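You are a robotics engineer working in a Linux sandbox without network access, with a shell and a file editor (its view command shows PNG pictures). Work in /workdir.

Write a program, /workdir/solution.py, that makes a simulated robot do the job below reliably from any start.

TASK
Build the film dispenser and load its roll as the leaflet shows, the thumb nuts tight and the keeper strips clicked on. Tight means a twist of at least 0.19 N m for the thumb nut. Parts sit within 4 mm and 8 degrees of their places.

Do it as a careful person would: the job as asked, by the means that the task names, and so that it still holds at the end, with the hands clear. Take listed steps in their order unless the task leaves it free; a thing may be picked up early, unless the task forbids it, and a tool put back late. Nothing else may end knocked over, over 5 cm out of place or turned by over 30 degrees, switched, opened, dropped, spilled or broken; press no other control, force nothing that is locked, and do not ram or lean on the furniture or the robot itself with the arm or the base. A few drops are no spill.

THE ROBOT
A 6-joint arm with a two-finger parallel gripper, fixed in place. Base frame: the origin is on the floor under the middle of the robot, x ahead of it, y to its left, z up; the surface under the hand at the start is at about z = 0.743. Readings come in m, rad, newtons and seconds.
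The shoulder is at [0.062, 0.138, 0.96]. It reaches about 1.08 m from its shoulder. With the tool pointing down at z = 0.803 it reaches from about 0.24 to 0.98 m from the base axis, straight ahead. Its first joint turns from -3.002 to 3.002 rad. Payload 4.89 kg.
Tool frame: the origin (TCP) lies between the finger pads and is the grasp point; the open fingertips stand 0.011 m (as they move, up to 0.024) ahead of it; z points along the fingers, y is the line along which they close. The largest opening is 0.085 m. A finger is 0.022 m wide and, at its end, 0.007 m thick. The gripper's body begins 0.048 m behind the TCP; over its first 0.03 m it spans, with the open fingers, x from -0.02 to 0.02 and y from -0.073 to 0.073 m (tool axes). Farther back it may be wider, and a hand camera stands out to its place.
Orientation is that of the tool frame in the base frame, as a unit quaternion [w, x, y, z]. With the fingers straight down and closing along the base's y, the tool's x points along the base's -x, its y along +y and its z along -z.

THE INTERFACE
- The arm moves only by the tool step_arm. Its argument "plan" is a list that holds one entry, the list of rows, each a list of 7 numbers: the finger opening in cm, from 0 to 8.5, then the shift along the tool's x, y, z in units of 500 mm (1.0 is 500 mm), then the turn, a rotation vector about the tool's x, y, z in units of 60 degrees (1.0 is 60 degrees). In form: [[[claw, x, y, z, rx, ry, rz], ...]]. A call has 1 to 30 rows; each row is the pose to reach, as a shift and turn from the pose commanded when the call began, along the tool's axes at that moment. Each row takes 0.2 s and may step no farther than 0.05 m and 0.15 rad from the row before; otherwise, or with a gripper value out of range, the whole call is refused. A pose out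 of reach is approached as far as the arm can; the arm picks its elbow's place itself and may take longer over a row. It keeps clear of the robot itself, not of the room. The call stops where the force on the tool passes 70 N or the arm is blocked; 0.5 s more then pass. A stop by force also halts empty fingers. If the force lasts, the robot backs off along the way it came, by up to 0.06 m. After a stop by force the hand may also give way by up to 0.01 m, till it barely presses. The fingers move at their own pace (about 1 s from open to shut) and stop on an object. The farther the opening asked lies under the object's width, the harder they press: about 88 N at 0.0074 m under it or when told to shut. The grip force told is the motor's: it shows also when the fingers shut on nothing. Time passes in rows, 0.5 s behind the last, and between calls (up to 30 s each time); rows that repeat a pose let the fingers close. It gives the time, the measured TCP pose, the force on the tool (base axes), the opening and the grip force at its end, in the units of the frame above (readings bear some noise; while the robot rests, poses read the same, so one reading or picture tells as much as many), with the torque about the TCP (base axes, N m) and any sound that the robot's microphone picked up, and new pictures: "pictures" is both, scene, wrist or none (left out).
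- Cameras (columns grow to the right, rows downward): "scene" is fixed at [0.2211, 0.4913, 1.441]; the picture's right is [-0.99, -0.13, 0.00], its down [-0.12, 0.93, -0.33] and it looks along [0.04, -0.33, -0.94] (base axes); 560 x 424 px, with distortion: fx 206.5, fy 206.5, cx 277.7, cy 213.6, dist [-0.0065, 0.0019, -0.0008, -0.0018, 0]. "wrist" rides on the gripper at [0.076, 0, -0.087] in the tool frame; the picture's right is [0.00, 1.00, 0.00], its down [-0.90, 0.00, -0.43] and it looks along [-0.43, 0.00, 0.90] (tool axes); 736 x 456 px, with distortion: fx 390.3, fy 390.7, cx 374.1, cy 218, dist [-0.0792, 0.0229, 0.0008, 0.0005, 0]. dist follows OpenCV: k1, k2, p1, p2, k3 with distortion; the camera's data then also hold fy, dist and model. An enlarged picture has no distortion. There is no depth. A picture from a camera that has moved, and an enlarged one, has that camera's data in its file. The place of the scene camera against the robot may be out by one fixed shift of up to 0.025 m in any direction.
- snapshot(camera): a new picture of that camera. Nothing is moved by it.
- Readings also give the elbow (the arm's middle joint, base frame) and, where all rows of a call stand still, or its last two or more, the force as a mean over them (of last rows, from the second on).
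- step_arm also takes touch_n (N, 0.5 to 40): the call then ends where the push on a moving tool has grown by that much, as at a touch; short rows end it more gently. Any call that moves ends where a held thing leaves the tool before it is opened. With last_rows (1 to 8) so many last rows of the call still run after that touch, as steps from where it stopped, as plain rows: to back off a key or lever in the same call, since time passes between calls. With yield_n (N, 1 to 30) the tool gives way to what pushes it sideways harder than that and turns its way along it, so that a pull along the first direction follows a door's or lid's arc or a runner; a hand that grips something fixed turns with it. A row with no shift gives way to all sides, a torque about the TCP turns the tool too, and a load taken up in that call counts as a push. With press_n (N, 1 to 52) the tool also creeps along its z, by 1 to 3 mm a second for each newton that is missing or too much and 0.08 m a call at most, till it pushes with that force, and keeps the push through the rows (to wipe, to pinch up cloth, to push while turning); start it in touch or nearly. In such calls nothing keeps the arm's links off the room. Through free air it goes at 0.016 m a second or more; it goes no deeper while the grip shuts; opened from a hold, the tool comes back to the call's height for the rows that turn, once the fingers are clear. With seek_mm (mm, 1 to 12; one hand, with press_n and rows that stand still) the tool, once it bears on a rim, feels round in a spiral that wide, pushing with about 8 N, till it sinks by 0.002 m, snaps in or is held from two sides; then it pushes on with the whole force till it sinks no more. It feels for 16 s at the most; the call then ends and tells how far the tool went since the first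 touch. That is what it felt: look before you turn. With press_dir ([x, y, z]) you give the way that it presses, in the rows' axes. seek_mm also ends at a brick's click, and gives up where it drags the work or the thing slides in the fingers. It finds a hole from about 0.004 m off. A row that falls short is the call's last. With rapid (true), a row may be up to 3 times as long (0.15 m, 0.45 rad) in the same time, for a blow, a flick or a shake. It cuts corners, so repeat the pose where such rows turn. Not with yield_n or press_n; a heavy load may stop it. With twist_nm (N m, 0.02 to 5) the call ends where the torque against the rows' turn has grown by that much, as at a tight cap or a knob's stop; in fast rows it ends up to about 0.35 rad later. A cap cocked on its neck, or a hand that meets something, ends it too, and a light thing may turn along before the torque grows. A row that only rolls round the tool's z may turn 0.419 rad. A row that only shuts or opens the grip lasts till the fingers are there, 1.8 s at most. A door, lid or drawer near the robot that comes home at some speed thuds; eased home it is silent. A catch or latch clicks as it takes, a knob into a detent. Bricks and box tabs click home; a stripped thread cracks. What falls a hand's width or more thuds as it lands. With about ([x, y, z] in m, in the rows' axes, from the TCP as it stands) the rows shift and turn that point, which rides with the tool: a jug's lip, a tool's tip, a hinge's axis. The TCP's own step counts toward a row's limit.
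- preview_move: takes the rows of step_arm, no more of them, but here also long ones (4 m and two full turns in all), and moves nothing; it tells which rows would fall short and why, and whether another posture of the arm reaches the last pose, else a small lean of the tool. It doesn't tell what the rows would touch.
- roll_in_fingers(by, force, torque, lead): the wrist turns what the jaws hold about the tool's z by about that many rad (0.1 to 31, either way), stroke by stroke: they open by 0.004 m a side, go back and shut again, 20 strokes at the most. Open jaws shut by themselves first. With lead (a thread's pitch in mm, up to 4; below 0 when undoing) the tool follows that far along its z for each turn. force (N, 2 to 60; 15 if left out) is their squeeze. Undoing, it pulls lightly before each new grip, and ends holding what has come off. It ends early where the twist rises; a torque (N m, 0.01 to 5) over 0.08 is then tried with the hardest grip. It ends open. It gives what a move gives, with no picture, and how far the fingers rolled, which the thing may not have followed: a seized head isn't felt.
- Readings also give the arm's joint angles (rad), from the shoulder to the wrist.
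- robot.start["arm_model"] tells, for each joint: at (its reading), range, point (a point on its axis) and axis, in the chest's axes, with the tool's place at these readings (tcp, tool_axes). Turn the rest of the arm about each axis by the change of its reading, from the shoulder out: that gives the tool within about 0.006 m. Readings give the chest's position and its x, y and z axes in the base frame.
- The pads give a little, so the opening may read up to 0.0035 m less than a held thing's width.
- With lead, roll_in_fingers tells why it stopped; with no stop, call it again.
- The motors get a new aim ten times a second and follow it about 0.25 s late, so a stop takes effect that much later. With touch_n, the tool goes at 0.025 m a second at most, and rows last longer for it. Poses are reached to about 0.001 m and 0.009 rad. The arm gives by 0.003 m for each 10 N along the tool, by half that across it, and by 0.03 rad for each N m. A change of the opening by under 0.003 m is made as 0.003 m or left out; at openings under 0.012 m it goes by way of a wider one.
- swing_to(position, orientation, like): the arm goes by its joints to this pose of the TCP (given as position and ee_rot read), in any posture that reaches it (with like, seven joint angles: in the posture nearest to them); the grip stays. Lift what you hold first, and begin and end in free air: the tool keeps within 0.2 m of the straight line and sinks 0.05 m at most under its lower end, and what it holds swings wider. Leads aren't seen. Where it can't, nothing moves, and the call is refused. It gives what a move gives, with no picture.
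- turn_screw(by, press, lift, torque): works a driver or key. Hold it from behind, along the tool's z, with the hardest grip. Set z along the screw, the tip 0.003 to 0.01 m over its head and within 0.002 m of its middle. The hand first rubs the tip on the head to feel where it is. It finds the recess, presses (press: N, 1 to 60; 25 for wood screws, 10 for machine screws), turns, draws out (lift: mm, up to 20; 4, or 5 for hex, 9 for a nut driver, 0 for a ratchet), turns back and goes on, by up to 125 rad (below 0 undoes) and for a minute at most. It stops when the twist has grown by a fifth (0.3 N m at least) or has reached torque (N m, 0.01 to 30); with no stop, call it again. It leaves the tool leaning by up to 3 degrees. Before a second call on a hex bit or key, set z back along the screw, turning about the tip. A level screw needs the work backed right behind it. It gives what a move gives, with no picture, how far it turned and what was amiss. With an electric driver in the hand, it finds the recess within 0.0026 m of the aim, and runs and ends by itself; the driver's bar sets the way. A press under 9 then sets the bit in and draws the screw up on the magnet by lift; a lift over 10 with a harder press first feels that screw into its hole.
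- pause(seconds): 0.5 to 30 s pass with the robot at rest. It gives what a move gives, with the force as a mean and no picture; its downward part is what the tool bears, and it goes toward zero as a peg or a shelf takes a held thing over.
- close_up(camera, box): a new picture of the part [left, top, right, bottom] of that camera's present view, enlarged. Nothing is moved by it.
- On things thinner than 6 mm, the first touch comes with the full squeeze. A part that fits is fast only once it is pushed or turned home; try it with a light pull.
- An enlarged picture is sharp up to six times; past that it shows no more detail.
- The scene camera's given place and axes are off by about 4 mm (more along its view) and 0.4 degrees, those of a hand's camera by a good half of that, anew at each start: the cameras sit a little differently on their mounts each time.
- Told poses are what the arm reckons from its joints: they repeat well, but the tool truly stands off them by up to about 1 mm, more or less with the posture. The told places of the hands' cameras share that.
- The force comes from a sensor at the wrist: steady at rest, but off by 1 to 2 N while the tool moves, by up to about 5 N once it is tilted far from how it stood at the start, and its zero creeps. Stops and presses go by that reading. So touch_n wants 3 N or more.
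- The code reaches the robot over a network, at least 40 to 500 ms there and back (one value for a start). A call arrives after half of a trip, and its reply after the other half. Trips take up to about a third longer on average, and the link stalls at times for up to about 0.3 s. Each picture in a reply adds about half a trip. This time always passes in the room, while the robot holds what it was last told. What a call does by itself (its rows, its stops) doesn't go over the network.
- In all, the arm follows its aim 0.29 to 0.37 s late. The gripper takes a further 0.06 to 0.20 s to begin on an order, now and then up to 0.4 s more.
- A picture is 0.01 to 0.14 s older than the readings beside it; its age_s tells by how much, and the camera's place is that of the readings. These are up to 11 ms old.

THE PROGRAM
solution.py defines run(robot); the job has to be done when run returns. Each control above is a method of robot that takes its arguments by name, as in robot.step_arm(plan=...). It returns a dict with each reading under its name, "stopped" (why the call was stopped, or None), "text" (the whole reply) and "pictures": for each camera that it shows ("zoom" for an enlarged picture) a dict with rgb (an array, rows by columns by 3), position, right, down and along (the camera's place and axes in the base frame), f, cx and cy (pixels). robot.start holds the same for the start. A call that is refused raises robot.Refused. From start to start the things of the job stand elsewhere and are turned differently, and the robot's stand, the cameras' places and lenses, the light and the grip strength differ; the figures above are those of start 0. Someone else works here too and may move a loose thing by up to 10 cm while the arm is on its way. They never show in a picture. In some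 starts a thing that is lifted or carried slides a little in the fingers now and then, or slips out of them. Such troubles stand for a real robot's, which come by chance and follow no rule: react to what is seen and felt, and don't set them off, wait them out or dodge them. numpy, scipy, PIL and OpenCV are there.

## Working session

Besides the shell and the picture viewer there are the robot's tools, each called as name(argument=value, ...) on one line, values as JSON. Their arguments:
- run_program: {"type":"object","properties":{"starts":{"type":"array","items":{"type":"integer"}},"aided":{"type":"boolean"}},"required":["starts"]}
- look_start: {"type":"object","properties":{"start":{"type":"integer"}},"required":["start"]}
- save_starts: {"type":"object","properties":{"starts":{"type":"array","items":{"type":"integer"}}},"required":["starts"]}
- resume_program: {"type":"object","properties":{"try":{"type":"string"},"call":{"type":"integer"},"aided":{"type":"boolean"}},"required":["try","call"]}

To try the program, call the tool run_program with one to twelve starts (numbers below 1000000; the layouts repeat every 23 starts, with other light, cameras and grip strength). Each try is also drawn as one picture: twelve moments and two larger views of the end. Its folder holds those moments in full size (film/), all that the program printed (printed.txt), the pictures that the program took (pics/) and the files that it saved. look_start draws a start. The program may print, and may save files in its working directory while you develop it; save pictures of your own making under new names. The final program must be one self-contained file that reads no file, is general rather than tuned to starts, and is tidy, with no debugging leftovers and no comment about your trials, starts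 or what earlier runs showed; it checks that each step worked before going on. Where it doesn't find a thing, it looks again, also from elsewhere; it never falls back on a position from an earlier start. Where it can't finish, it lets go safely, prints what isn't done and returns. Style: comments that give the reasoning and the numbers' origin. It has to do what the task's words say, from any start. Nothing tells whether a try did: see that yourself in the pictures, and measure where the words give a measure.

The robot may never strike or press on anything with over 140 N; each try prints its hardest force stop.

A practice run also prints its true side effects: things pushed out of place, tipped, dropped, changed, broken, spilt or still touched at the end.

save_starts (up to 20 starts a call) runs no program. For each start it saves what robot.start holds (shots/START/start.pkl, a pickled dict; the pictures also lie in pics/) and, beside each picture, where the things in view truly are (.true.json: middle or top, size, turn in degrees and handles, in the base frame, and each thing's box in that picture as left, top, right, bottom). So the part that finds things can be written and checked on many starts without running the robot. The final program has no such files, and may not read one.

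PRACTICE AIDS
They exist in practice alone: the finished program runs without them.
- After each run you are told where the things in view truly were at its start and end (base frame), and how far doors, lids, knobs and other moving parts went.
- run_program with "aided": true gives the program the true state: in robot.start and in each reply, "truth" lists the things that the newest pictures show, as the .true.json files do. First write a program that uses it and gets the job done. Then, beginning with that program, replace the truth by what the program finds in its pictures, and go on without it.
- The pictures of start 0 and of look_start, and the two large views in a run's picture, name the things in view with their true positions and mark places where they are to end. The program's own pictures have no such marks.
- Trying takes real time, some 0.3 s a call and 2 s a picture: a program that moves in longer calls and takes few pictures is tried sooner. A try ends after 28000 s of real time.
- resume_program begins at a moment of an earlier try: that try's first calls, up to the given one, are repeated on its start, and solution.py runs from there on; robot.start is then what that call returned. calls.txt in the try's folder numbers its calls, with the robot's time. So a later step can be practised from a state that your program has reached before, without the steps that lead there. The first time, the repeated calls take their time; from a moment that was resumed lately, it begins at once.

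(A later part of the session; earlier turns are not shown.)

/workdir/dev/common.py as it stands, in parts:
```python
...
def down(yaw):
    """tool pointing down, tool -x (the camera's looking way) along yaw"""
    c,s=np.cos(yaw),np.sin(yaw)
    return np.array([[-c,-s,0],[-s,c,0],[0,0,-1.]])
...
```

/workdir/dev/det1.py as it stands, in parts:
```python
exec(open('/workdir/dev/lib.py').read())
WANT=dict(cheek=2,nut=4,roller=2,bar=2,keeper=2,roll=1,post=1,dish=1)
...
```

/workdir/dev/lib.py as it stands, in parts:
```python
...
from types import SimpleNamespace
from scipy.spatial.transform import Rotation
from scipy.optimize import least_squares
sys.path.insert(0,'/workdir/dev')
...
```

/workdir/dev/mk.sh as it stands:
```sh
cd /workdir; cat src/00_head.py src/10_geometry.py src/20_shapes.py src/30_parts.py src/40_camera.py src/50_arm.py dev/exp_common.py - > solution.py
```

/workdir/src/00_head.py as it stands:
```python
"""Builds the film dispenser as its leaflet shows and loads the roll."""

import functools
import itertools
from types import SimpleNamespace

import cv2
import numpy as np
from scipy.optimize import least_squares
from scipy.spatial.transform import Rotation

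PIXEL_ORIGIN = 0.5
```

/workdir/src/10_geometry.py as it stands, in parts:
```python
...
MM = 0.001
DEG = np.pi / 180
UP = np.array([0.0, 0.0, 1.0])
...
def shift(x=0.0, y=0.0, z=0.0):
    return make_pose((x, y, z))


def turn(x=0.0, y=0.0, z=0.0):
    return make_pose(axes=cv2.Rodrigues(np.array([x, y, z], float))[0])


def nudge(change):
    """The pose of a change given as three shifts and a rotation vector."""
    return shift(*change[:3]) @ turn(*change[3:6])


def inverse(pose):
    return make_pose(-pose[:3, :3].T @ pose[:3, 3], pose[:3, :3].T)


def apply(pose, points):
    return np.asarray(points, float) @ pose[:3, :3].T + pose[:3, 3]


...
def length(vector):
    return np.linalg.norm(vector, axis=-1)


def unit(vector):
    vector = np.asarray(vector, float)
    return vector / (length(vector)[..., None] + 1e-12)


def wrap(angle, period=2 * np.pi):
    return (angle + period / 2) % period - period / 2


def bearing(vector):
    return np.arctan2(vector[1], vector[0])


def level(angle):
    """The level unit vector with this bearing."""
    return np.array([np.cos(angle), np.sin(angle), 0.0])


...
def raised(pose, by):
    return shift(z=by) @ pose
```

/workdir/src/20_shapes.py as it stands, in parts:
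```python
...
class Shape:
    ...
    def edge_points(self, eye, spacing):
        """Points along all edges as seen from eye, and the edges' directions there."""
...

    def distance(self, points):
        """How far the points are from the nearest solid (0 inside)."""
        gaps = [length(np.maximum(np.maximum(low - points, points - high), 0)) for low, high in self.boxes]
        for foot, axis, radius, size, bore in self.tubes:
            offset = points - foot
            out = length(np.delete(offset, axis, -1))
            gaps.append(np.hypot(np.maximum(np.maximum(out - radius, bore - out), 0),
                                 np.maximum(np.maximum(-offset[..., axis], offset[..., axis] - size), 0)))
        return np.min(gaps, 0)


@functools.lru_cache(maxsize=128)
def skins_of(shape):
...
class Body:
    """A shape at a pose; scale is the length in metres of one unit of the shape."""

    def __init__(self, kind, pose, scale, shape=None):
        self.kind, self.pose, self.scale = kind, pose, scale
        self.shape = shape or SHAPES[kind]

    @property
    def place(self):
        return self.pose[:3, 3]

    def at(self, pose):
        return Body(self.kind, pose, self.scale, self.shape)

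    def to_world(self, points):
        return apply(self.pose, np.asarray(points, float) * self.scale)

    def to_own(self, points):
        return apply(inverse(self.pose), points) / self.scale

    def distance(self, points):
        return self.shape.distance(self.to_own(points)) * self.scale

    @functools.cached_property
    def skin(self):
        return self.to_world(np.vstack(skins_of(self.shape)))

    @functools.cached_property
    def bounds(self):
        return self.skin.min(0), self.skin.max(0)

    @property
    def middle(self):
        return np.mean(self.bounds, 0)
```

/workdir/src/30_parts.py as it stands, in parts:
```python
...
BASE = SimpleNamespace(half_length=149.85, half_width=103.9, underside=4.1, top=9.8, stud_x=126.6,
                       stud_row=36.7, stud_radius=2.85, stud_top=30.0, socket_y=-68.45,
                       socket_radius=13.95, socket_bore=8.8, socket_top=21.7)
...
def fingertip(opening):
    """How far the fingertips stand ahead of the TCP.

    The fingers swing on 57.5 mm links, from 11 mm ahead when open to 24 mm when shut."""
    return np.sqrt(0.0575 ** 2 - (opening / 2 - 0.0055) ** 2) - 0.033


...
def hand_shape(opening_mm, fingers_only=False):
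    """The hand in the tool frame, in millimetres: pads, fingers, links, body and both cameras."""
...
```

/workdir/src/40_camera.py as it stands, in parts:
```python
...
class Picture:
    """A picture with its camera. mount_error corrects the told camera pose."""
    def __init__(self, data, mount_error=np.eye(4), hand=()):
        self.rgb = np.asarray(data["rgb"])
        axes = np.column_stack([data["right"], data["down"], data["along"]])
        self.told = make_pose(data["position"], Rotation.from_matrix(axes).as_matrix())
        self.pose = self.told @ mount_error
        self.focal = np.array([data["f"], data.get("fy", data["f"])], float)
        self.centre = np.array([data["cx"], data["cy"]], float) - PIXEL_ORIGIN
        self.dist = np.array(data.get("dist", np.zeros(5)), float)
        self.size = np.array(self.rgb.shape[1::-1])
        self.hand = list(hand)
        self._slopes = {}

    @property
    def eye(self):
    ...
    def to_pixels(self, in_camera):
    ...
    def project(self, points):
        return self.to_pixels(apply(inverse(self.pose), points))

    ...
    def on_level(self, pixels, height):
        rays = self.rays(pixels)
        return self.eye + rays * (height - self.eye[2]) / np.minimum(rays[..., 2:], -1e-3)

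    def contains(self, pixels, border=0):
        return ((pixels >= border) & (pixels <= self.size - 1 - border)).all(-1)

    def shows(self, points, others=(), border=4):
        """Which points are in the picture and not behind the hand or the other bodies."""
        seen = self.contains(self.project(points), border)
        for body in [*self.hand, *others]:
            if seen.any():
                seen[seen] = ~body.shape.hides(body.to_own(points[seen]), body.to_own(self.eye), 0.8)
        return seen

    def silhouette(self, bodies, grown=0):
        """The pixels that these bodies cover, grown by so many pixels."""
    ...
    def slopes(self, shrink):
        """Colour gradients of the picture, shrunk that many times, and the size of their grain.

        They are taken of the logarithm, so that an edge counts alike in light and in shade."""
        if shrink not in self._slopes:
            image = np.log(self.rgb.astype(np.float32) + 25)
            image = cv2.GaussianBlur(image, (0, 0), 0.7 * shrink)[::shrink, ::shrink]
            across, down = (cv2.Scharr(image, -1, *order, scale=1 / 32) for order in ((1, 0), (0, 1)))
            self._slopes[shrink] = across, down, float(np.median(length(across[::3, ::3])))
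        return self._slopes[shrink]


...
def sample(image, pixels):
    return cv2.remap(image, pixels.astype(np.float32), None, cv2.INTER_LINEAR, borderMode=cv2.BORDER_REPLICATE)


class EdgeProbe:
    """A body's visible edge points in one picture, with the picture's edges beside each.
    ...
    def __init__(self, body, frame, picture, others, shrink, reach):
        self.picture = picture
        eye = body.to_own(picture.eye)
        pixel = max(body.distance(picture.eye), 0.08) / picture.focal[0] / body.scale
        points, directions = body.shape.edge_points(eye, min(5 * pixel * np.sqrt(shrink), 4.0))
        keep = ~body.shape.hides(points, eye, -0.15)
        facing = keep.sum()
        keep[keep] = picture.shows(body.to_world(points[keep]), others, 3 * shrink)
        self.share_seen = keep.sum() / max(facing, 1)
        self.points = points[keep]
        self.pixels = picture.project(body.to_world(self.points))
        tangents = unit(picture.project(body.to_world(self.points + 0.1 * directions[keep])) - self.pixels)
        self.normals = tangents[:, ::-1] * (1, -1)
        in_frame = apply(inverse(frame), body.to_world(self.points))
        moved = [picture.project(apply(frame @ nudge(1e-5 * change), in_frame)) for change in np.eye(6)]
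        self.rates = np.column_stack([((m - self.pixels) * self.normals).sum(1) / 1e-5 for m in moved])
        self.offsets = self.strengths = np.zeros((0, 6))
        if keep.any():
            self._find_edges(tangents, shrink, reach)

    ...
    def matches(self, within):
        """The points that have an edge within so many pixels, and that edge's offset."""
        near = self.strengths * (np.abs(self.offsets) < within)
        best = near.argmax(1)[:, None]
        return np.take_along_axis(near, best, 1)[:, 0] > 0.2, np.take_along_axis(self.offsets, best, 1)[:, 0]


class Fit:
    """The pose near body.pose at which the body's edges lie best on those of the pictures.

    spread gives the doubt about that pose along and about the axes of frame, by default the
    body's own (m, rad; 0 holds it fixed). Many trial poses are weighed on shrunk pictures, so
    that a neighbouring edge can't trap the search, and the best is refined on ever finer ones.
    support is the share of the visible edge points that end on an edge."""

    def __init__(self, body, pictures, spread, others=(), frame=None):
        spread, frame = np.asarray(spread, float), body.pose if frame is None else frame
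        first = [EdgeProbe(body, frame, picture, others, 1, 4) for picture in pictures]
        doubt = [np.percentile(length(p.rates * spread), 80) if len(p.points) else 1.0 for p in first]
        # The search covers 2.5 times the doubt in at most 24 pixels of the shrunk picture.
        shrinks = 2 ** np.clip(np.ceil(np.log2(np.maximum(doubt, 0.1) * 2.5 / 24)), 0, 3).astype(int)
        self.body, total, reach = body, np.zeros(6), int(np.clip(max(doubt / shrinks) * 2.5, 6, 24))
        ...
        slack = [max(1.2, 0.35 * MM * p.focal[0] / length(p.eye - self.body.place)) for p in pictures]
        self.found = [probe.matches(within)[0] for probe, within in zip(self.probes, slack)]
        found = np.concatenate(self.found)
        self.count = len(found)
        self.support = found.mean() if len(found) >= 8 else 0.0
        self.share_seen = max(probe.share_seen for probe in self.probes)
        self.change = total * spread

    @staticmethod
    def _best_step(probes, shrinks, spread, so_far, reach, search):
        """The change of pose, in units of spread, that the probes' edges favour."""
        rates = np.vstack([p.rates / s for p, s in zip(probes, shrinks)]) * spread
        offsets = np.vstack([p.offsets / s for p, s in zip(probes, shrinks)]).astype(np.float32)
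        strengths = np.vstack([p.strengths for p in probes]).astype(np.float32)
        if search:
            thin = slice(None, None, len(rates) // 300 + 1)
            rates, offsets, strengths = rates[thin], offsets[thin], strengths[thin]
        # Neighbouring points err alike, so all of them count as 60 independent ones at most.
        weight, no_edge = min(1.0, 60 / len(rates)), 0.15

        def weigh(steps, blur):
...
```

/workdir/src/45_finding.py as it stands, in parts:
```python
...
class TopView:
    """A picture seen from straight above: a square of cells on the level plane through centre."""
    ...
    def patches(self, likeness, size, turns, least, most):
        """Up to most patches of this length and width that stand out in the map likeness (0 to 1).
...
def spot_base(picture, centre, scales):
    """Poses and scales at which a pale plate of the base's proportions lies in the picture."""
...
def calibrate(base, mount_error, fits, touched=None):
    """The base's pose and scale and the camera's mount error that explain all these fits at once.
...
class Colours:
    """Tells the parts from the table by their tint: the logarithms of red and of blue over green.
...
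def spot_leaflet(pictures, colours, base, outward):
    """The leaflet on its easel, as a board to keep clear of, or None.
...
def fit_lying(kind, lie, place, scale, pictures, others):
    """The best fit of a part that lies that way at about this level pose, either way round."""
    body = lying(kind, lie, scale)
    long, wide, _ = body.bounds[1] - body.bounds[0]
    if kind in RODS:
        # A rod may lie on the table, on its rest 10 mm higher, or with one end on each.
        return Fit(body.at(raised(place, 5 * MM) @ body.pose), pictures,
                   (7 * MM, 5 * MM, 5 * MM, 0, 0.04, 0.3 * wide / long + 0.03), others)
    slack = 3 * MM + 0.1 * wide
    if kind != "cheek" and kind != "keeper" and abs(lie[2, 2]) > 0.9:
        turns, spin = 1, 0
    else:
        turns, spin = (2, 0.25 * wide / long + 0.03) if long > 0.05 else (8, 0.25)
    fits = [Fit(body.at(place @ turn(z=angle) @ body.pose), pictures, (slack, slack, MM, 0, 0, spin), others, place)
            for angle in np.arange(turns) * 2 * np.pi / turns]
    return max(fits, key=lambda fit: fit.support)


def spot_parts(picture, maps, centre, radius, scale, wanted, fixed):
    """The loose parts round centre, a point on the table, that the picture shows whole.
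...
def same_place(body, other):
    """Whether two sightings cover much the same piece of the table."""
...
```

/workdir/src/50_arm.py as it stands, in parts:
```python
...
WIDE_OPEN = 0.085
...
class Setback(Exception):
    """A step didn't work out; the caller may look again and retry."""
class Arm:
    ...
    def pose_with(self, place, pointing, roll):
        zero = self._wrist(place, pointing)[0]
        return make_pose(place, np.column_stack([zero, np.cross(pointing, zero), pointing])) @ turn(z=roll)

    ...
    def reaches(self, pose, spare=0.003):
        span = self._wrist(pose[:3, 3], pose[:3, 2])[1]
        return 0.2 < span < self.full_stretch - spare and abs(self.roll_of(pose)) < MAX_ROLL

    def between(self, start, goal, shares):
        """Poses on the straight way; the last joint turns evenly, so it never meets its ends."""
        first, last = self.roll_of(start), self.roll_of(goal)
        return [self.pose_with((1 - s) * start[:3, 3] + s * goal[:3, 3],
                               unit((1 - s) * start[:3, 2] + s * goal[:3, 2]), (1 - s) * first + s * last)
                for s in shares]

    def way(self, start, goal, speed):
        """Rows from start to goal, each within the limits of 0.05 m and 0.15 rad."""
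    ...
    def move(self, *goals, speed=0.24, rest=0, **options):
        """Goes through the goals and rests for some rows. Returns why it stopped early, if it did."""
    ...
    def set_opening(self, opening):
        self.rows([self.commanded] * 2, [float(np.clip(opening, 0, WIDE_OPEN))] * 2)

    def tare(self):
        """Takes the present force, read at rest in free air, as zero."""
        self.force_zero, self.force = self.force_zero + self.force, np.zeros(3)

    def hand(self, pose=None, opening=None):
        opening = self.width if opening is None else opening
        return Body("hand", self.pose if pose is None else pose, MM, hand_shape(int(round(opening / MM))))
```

```bash
cd /workdir && python3 - <<'EOF'
import re
def sub(f,a,b,n=1):
    s=open(f).read(); assert s.count(a)>=1,(f,a); open(f,'w').write(s.replace(a,b) if n==0 else s.replace(a,b,n))
f='src/20_shapes.py'
s=open(f).read()
i=s.index('    def distance(self, points):\n        """How far'); j=s.index('@functools.lru_cache(maxsize=128)')
s=s[:i]+'''    def distance(self, points):
        """How far the points are from the nearest solid, below zero inside it."""
        beyond = [np.maximum(low - points, points - high) for low, high in self.boxes]
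        for foot, axis, radius, size, bore in self.tubes:
            offset = points - foot
            out, along = length(np.delete(offset, axis, -1)), offset[..., axis]
            beyond.append(np.stack([np.maximum(out - radius, (bore or -radius) - out),
                                    np.maximum(-along, along - size)], -1))
        return np.min([length(np.maximum(gaps, 0)) + np.minimum(gaps.max(-1), 0) for gaps in beyond], 0)


'''+s[j:]
s=s.rstrip('\n')+'''

    @property
    def level_frame(self):
        return shift(*self.middle) @ turn(z=bearing(self.pose[:3, 0]))


class Cloud:
    """An obstacle of which only some points are known."""

    def __init__(self, points):
        self.skin, self.tree = points, cKDTree(points)
        self.bounds = points.min(0), points.max(0)

    def distance(self, points):
        return self.tree.query(points)[0]


def clearance(bodies, obstacles, enough):
    """The least gap between the bodies and the obstacles, or enough where it is more than that."""
    gap = enough
    for pair in itertools.product(bodies, obstacles):
        for one, other in (pair, pair[::-1]):
            low, high = other.bounds[0] - enough, other.bounds[1] + enough
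            if (one.bounds[1] > low).all() and (one.bounds[0] < high).all():
                near = one.skin[((one.skin > low) & (one.skin < high)).all(1)]
                if len(near):
                    gap = min(gap, other.distance(near).min())
    return gap


'''
s=s.replace('''        return Body(self.kind, pose, self.scale, self.shape)
''','''        return Body(self.kind, pose, self.scale, self.shape)

    def moved(self, motion):
        return self.at(motion @ self.pose)
''')
open(f,'w').write(s)
sub('src/00_head.py','from scipy.spatial.transform','from scipy.spatial import cKDTree\nfrom scipy.spatial.transform')
sub('src/00_head.py','import functools','import copy\nimport functools')
sub('dev/lib.py','from scipy.optimize','import copy\nfrom scipy.spatial import cKDTree\nfrom scipy.optimize')
f='src/40_camera.py'
sub(f,'''        self.rgb = np.asarray(data["rgb"])
''','''        self.data, self.rgb = data, np.asarray(data["rgb"])
''')
sub(f,'''        self._slopes = {}

''','''        self._slopes, self._tint_only = {}, False

    @functools.cached_property
    def tinted(self):
        """The same picture with edges of tint alone: highlights and shadows make none."""
        twin = copy.copy(self)
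        twin._slopes, twin._tint_only = {}, True
        return twin

''')
sub(f,'''            image = cv2.GaussianBlur(image, (0, 0), 0.7 * shrink)''','''            if self._tint_only:
                image = 3 * (image - image.mean(2, keepdims=True))
            image = cv2.GaussianBlur(image, (0, 0), 0.7 * shrink)''')
s=open(f).read()
i=s.index('    support is the share of the visible'); j=s.index('    @staticmethod\n    def _best_step')
s=s[:i]+'''    The riders move with the body and lend it their edges; the others only hide edges.
    support is the share of the visible edge points that end on an edge."""

    def __init__(self, body, pictures, spread, others=(), frame=None, riders=()):
        spread, frame = np.asarray(spread, float), body.pose if frame is None else frame

        def probe(motion, shrinks, reach):
            group = [member.moved(motion) for member in (body, *riders)]
            return [EdgeProbe(member, frame, picture, [*others, *(b for b in group if b is not member)], shrink, reach)
                    for member in group for picture, shrink in zip(pictures, shrinks)]

        motion, total, whole = np.eye(4), np.zeros(6), np.ones(len(pictures), int)
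        moves = [length(p.rates * spread) for p in probe(motion, whole, 4)]
        doubt = np.array([np.percentile(np.concatenate([[1.0], *moves[k::len(pictures)]]), 80)
                          for k in range(len(pictures))])
        # The search covers 2.5 times the doubt in at most 24 pixels of the shrunk picture.
        shrinks = 2 ** np.clip(np.ceil(np.log2(np.maximum(doubt, 0.1) * 2.5 / 24)), 0, 3).astype(int)
        reach = int(np.clip(max(doubt / shrinks) * 2.5, 6, 24))
        for stage in range(int(np.log2(shrinks.max())) + 3):
            probes = probe(motion, shrinks, reach)
            if sum(len(p.points) for p in probes) < 8:
                break
            total += self._best_step(probes, spread, total, reach, search=stage == 0)
            motion = frame @ nudge(total * spread) @ inverse(frame)
            shrinks, reach = np.maximum(shrinks // (2 if stage else 1), 1), 6
        self.body, self.change, self.probes = body.moved(motion), total * spread, probe(motion, whole, 6)
        # Edges are rounded by some tenths of a millimetre, which shows in enlarged pictures.
        found = np.concatenate([p.matches(max(1.2, 0.35 * MM / p.pixel))[0] for p in self.probes])
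        self.support = found.mean() if len(found) >= 8 else 0.0
        self.share_seen = max(p.share_seen for p in self.probes[:len(pictures)])

'''+s[j:]
s=s.replace('def _best_step(probes, shrinks, spread,','def _best_step(probes, spread,')
s=s.replace('p.rates / s for p, s in zip(probes, shrinks)','p.rates / p.shrink for p in probes').replace('p.offsets / s for p, s in zip(probes, shrinks)','p.offsets / p.shrink for p in probes')
s=s.replace('''        self.picture = picture
        eye = body.to_own(picture.eye)
        pixel = max(body.distance(picture.eye), 0.08) / picture.focal[0] / body.scale
        points, directions = body.shape.edge_points(eye, min(5 * pixel * np.sqrt(shrink), 4.0))''','''        self.picture, self.shrink = picture, shrink
        self.pixel = max(body.distance(picture.eye), 0.08) / picture.focal[0]
        eye = body.to_own(picture.eye)
        points, directions = body.shape.edge_points(eye, min(5 * self.pixel / body.scale * np.sqrt(shrink), 4.0))''')
open(f,'w').write(s)
f='src/45_finding.py'
sub(f,'''        return Fit(body.at(raised(place, 5 * MM) @ body.pose), pictures,
                   (7 * MM, 5 * MM, 5 * MM, 0, 0.04, 0.3 * wide / long + 0.03), others)''','''        return Fit(body.moved(raised(place, 5 * MM)), [*pictures, *(picture.tinted for picture in pictures)],
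                   (4 * MM + 0.3 * wide, 2 * MM + 0.1 * wide, 4 * MM, 0, 0.03, 0.3 * wide / long + 0.02), others)''')
EOF
python3 dev/det1.py
```

```text
115 t 0.3 1.5 leaf w 439 weak ['cheek:0.55', 'cheek:0.49', 'bar:0.46', 'roll:0.43', 'post:0.47'] false ['2:nut:0.30:643L']
116 t 0.3 1.6 leaf w 442 weak ['cheek:0.54', 'cheek:0.52', 'bar:0.49', 'bar:0.46'] false []
117 t 0.3 1.6 leaf w 413 weak ['cheek:0.51', 'cheek:0.49', 'bar:0.50', 'bar:0.52'] false ['1:cheek:0.30:6L']
119 t 0.3 1.5 leaf w 406 weak ['cheek:0.48', 'bar:0.53', 'bar:0.00', 'roll:0.48', 'dish:0.53'] false ['2:nut:0.31:436L', '2:nut:0.30:422L']
120 t 0.3 1.8 leaf w 421 weak ['cheek:0.55', 'bar:0.52'] false ['2:keeper:0.56:1L']
121 t 0.3 1.4 leaf w 448 weak ['cheek:0.50', 'bar:0.45', 'bar:0.00', 'roll:0.44', 'dish:0.46'] false ['2:nut:0.47:515L', '2:nut:0.38:496L', '2:nut:0.37:539L']
123 t 0.3 1.1 leaf w 410 weak ['cheek:0.46', 'bar:0.00', 'roll:0.44', 'dish:0.00'] false []
124 t 0.3 1.5 leaf w 457 weak ['cheek:0.54', 'bar:0.44', 'bar:0.00', 'post:0.00', 'dish:0.00'] false []
125 t 0.3 1.1 leaf w 449 weak ['cheek:0.52', 'bar:0.49', 'bar:0.51', 'roll:0.43', 'post:0.49', 'dish:0.00', 'nut:0.00', 'nut:0.00', 'keeper:0.00'] false []
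128 t 0.3 1.3 leaf w 450 weak ['cheek:0.00', 'bar:0.52', 'bar:0.00', 'roll:0.00', 'post:0.52'] false ['4:keeper:0.36:315L', '4:keeper:0.33:336L']
130 t 0.3 1.6 leaf w 456 weak ['cheek:0.51', 'bar:0.52', 'bar:0.00', 'roll:0.37'] false ['3:keeper:0.27:466']
134 t 0.3 1.4 leaf w 471 weak ['bar:0.44', 'bar:0.42', 'roll:0.41', 'dish:0.00', 'nut:0.00', 'nut:0.00'] false ['3:keeper:0.28:481']
136 t 0.3 1.2 leaf w 422 weak ['bar:0.53', 'bar:0.54', 'roll:0.43', 'dish:0.00'] false ['3:bar:0.45:13']
137 t 0.3 1.7 leaf w 458 weak ['cheek:0.54', 'bar:0.53', 'bar:0.00', 'roll:0.51', 'dish:0.00', 'nut:0.00', 'keeper:0.00'] false []
```

```bash
cd /workdir && cat > src/55_world.py <<'EOF'
# --------------------------------------------------------------------------
# What stands where, and moving about between it.
# --------------------------------------------------------------------------

TABLE_GUESS = 0.743  # as the task gives it; the fingertips feel the true height


class World:
    def __init__(self):
        self.base = self.rest = None
        # Until the leaflet has been seen, anything up to its height may be in the way.
        unknown = Shape()
        unknown.box((-2, -2, 0), (2, 2, 0.29))
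        self.leaflet = Body("leaflet", shift(z=TABLE_GUESS), 1.0, unknown)
        self.loose = {}    # part: how well it was seen
        self.fitted = {}   # name of the step: its part, in the base's frame
        self.held = None   # in the tool's frame

    @property
    def table(self):
        return self.base.place[2] if self.base else TABLE_GUESS

    def on_base(self):
        return [part.moved(self.base.pose) for part in self.fitted.values()]

    def fixed(self):
        return [body for body in (self.base, self.leaflet, *self.on_base()) if body]

    def obstacles(self, but=None):
        return [body for body in (*self.fixed(), *self.loose, self.rest) if body and body is not but]

    def missing(self):
        """How many parts of each kind are neither fitted nor held."""
        placed = [part.kind for part in (*self.fitted.values(), self.held) if part]
        return collections.Counter(step.kind for step in STEPS) - collections.Counter(placed)

    def likeliest(self, kind):
        parts = sorted((part for part in self.loose if part.kind == kind), key=self.loose.get, reverse=True)
        return parts[:self.missing()[kind]]

    def add(self, part, quality):
        """Enters a sighting, unless a better one claims its place."""
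        rivals = [other for other in self.loose if same_place(part, other)]
        if all(self.loose[other] <= quality for other in rivals):
            self.loose = {other: seen for other, seen in self.loose.items() if other not in rivals}
            self.loose[part] = quality


class Pilot:
    """Takes the hand, and what it holds, from pose to pose without touching anything."""

    def __init__(self, arm, world):
        self.arm, self.world = arm, world

    def bodies(self, pose, opening=None):
        held = [self.world.held.moved(pose)] if self.world.held else []
        return [self.arm.hand(pose, opening), self.arm.wrist(pose), *held]

    def free(self, pose, gap, opening=None):
        return (self.arm.reaches(pose, 0.001) and self.arm.radius(pose[:3, 3]) > 0.25
                and clearance(self.bodies(pose, opening), self.world.obstacles(), gap) >= gap)

    def lifted(self, pose, height):
        """The pose raised till all is that high over the table, and drawn in if reach demands it."""
        lowest = min(body.bounds[0][2] for body in self.bodies(pose, 0.0))
        pose = raised(pose, max(0.0, self.world.table + height - lowest))
        for _ in range(30):
            if self.arm.reaches(pose):
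                break
            pose = shift(*-5 * MM * self.arm.outward(pose[:3, 3])) @ pose
        return pose

    def route(self, goal, opening):
        """Corners of the lowest free way up, across and down to goal.

        It is never lower than the tallest loose part, because somebody may have moved one."""
        arm = self.arm
        for height, detour in itertools.product((0.06, 0.08, 0.1, 0.13, 0.18, 0.25, 0.33), (0, 0.1, 0.2)):
            first, last = self.lifted(arm.commanded, height), self.lifted(goal, height)
            half = arm.between(first, last, [0.5])[0]
            corners = [first, *[shift(*-detour * arm.outward(half[:3, 3])) @ half][:detour > 0], last]
            poses = [pose for a, b in zip(corners, corners[1:]) for pose in arm.way(a, b, 0.12)]
            if all(self.free(pose, 10 * MM, opening) for pose in poses[:-1]):
                return [*corners, goal]
        raise Setback("no free way")

    def travel(self, goal, opening=None):
        """Goes to goal and rests there. Empty fingers go to this opening on the way."""
        arm = self.arm
        opening = None if self.world.held else opening
        first, *across, _ = self.route(goal, opening)
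        # The arm lags and would cut the corners, so each leg is a move of its own.
        if length(first[:3, 3] - arm.place) > 2 * MM:
            self.leg(first, speed=0.15)
        arm.opening = arm.opening if opening is None else opening
        if length(across[-1][:3, 3] - goal[:3, 3]) > 2 * MM:
            self.leg(*across)
            self.leg(goal, speed=0.15, rest=2)
        else:
            self.leg(*across[:-1], goal, rest=2)
        if opening is not None and abs(arm.width - opening) > 3 * MM:
            arm.set_opening(opening)

    def leg(self, *goals, **options):
        stopped = self.arm.move(*goals, **options)
        self.check_hold()
        if stopped:
            raise Setback(f"the arm was stopped: {stopped}")

    def check_hold(self):
        held = self.world.held
        if held and (self.arm.reply["gripper_force"] < 5 or self.arm.width < self.arm.held_width - 2.5 * MM):
            self.world.held = None
            raise Dropped(held.moved(self.arm.pose))


EOF
cat > src/60_eyes.py <<'EOF'
# --------------------------------------------------------------------------
# Looking. All of it is done with the wrist camera, whose mount is measured
# against the base.
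# --------------------------------------------------------------------------

class Eyes:
    # The fingers fill the picture's lower part, so things are put above its middle.
    AIM = unit([0, -0.17, 1])

    def __init__(self, robot, pilot):
        self.robot, self.pilot, self.arm, self.world = robot, pilot, pilot.arm, pilot.world
        self.mount = inverse(self.arm.pose) @ Picture(robot.start["pictures"]["wrist"]).told
        self.mount_error = np.eye(4)
        self.colours = self.bench = None
        self.bare_table = []
        self.tours = 0

    def look(self, zoom=False):
        if zoom:
            rows, columns = np.shape(self.robot.start["pictures"]["wrist"]["rgb"])[:2]
            box = [int(0.135 * columns), 0, int(0.865 * columns), int(0.73 * rows)]
            data = self.robot.close_up(camera="wrist", box=box)["pictures"]["zoom"]
        else:
            data = self.robot.snapshot(camera="wrist")["pictures"]["wrist"]
        fingers = Body("hand", self.arm.pose, MM, hand_shape(int(round(self.arm.width / MM)), True))
        return Picture(data, self.mount_error, [fingers])

    def view(self, target, distance, roll=0.0, pointing=-UP, zoom=False):
        """A picture of target. The tool leans outward, or stays farther off, where it has to."""
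        arm = self.arm
        for farther, lean in itertools.product((0, 0.04, 0.08, 0.14, 0.2), np.arange(0, 0.9, 0.1)):
            along, place = unit(pointing + lean * arm.outward(target)), np.array(target, float)
            for _ in range(3):
                pose = arm.pose_with(place, along, roll)
                place += target - apply(pose @ self.mount, self.AIM * (distance + farther))
                place += max(0.0, 0.3 - arm.radius(place)) * arm.outward(place)
            if arm.reaches(pose, 0.01) and self.pilot.free(pose, 20 * MM, WIDE_OPEN):
                self.pilot.travel(pose, WIDE_OPEN)
                return self.look(zoom)
        raise Setback("no place to look from")

    # ---- The base ----

    def find_base(self):
        """Sweeps round the robot until a pale plate shows, and makes sure of it from above."""
        arm, height = self.arm, TABLE_GUESS + BASE.top * MM
        scales = np.geomspace(0.92, 1.24, 6) * MM
        ahead = bearing(arm.outward(arm.place))
        for radius, swing in itertools.product((0.65, 0.8, 0.5), (0, 30, -30, -60, 60, -90, 90)):
            target = arm.shoulder * (1, 1, 0) + radius * level(ahead + swing * DEG) + height * UP
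            for least in (0.55, 0.7, 0.7):
                picture = self.view(target, 0.46)
                score, base = spot_base(picture, target, scales)
                if score < least:
                    break
                if length(base.place - target) < 0.05:
                    fit = max((Fit(base.at(base.pose @ turn(z=angle)), [picture], (5 * MM, 5 * MM, 12 * MM, 0, 0, 0.03))
                               for angle in (0, np.pi)), key=lambda fit: fit.support)
                    if fit.support > 0.7:
                        self.world.base = fit.body
                        return picture
                target = np.array([*base.place[:2], height])
        raise Setback("the base was not found")

    def measure_base(self):
        """Measures the base and the camera's mount together, from views all round and a touch."""
        world, arm = self.world, self.arm
        pictures = [self.view(world.base.middle, distance, roll * DEG, unit(lean * arm.outward(world.base.place) - UP), True)
                    for distance, roll, lean in ((0.42, 0, 0), (0.3, 85, 0), (0.28, 155, 0), (0.22, 0, 0.25), (0.3, -85, 0))
                    if roll < 90 or arm.radius(world.base.place) < 0.8]
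        # The outline is the same either way round; the studs and the socket tell which it is.
        base = max((Fit(world.base.at(world.base.pose @ turn(z=angle)), pictures[:1], (3 * MM, 3 * MM, 5 * MM, 0, 0, 0.01))
                    for angle in (0, np.pi)), key=lambda fit: fit.support).body
        error, fits = self.mount_error, []
        for picture in pictures:
            fits.append(Fit(base, [Picture(picture.data, error, picture.hand)], (5 * MM, 5 * MM, 7 * MM, 0.006, 0.006, 0.01)))
            base, error = calibrate(base, error, fits)
        fits = [Fit(base, [Picture(picture.data, error, picture.hand)], (MM, MM, MM, 0.002, 0.002, 0.003))
                for picture in pictures]
        if any(fit.support < 0.6 or length(fit.change[:3]) > 2 * MM for fit in fits):
            raise Setback("the views of the base don't agree")
        world.base = base
        touched = self.feel(base.to_world((0, 0, BASE.top)))
        world.base, self.mount_error = calibrate(base, error, fits, touched)

    def feel(self, point):
        """The point, near this one, at which the shut fingertips meet something on their way down."""
        arm = self.arm
        above = arm.pose_with(point + (fingertip(0) + 15 * MM) * UP, -UP, 0)
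        self.pilot.travel(above, 0.0)
        arm.tare()
        felt = arm.move(raised(above, -30 * MM), speed=0.015, touch_n=4)
        if felt:
            arm.rows([arm.commanded] * 3, press_n=4)
        touched = arm.place - fingertip(0) * UP
        arm.move(above)
        if not felt:
            raise Setback("the base is not where it was seen")
        return touched

    def locate_base(self, picture, others=()):
        """Follows the base as it slides a little under the work. False if the picture doesn't bear it out."""
        world = self.world
        for spread in ((MM, MM, 0, 0, 0, 0.005), (6 * MM, 6 * MM, 0, 0, 0, 0.03)):
            fit = Fit(world.base, [picture], spread, others, riders=world.on_base())
            if fit.support > 0.6:
                world.base = fit.body
                return True
        return False

    def find_base_again(self):
        """Finds the base, with all that is on it, after somebody has moved it."""
        world, old = self.world, self.world.base
        size = 2 * old.scale * np.array([BASE.half_length, BASE.half_width])
        for roll in (0, 1.2, -1.2):
            picture = self.view(old.middle, 0.55, roll)
            view = TopView(picture, old.to_world((0, 0, BASE.top)), 0.36, 4 * MM)
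            covered = (1 - self.colours.maps(picture)["table"]) * (1 - picture.silhouette([world.leaflet]))
            held = self.pilot.bodies(self.arm.pose)[2:]
            fits = []
            for _, place in view.patches(view.of(covered), size, 45, 0.3, 2):
                for angle in (0, np.pi):
                    base = old.at(raised(place, -BASE.top * old.scale) @ turn(z=angle))
                    fits.append(Fit(base, [picture], (12 * MM, 12 * MM, 0, 0, 0, 0.06), held,
                                    riders=[part.moved(base.pose) for part in world.fitted.values()]))
            fit = max(fits, key=lambda fit: fit.support, default=None)
            if fit and fit.support > 0.6:
                world.base = fit.body
                return
        raise Setback("the base was not found again")

    # ---- The loose parts ----

    def set_up(self):
        """Finds the base, the leaflet and the parts."""
        world = self.world
        self.colours = Colours(self.find_base(), world.base)
        # The base stands about square to the bench, whose frame has y away from the robot.
        outward = bearing(self.arm.outward(world.base.place))
        outward += wrap(bearing(world.base.pose[:3, 1]) - outward, np.pi / 2)
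        self.bench, self.tours = shift(*world.base.place) @ turn(z=outward - np.pi / 2), 0
        pictures = list(self.tour())
        leaflet = spot_leaflet(pictures, self.colours, world.base, level(outward))
        if not leaflet:
            raise Setback("the leaflet was not found")
        world.leaflet = leaflet
        self.measure_base()
        pictures = [Picture(picture.data, self.mount_error, picture.hand) for picture in pictures]
        world.leaflet = spot_leaflet(pictures, self.colours, world.base, level(outward)) or leaflet
        self.bare_table = [(picture, self.take_stock(picture)["table"]) for picture in pictures]

    def tour(self):
        """Overlapping pictures of the whole bench. Each tour looks from other places than the last."""
        aside, back, roll = ((0, 0, 0), (0.18, -0.08, 0.6), (-0.18, 0.08, -0.6))[self.tours % 3]
        self.tours += 1
        for column, x in enumerate((-0.38, 0, 0.38)):
            for y in (-0.22, -0.06, 0.1, 0.26)[::(-1) ** column]:
                target = apply(self.bench, (x + aside, y + back, 0))
                # This roll lays the picture's long side along the bench.
                square = wrap(bearing(self.arm.outward(target)) - bearing(self.bench[:3, 1])) - 0.25
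                yield self.view(target, 0.48, square + roll)

    def take_stock(self, picture, radius=0.42):
        """Strikes out the parts that the picture shows to be gone and enters those that it shows."""
        world, maps = self.world, self.colours.maps(picture)
        for part in list(world.loose):
            if picture.shows(part.skin, world.fixed()).mean() > 0.8 and cover(picture, maps, part) < 0.45:
                del world.loose[part]
        centre = picture.on_level(picture.to_pixels(self.AIM), world.table)
        for quality, part in spot_parts(picture, maps, centre, radius, world.base.scale, world.missing(), world.fixed()):
            world.add(part, quality)
        return maps

    def search(self, kind):
        """Tours the bench until a part of this kind shows."""
        for picture in itertools.chain.from_iterable(self.tour() for _ in range(3)):
            self.take_stock(picture)
            if self.world.likeliest(kind):
                return
        raise Setback(f"no {kind} was found")

    def two_views(self, part):
        """Pictures of a part from either side of its length, which together tell its height."""
        arm = self.arm
        long = length((part.bounds[1] - part.bounds[0])[:2])
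        outward = arm.outward(part.middle)
        across = part.level_frame[:3, 1] if long > 0.12 else np.cross(UP, outward)
        across *= 1 if across @ outward >= 0 else -1
        first = self.view(part.middle, 0.21 + 0.5 * long, 0, unit(-UP - 0.22 * across))
        return [first, self.view(part.middle, 0.21 + 0.5 * long, 0, unit(arm.pose[:3, 2] + 0.44 * across))]

    def inspect(self, guess):
        """The part's exact pose; what lies round it is entered too."""
        world = self.world
        pictures = self.two_views(guess)
        maps = [self.take_stock(picture, 0.22) for picture in pictures]
        near = [part for part in world.loose if part.kind == guess.kind and length(part.middle - guess.middle) < 0.03]
        if not near:
            raise Setback(f"the {guess.kind} is not where it was")
        guess = min(near, key=lambda part: length(part.middle - guess.middle))
        del world.loose[guess]
        fit = fit_closely(guess, pictures, world.table, world.fixed())
        if fit.support < 0.55:
            raise Setback(f"what looked like a {guess.kind} is none")
        world.add(fit.body, 1.0)
        wood = np.vstack([spot_wood(picture, likeness, fit.body.middle, world) for picture, likeness in zip(pictures, maps)])
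        world.rest = Cloud(wood) if len(wood) else None
        return fit.body

    def is_bare(self, points):
        """Whether all these points are on the table, as far as it was seen bare."""
        bare = np.zeros(len(points), bool)
        for picture, table in self.bare_table:
            pixels = picture.project(points)
            bare |= picture.contains(pixels) & (sample(table, pixels[None])[0] > 0)
        return bare.all()


EOF
```

```text
(no output)
```

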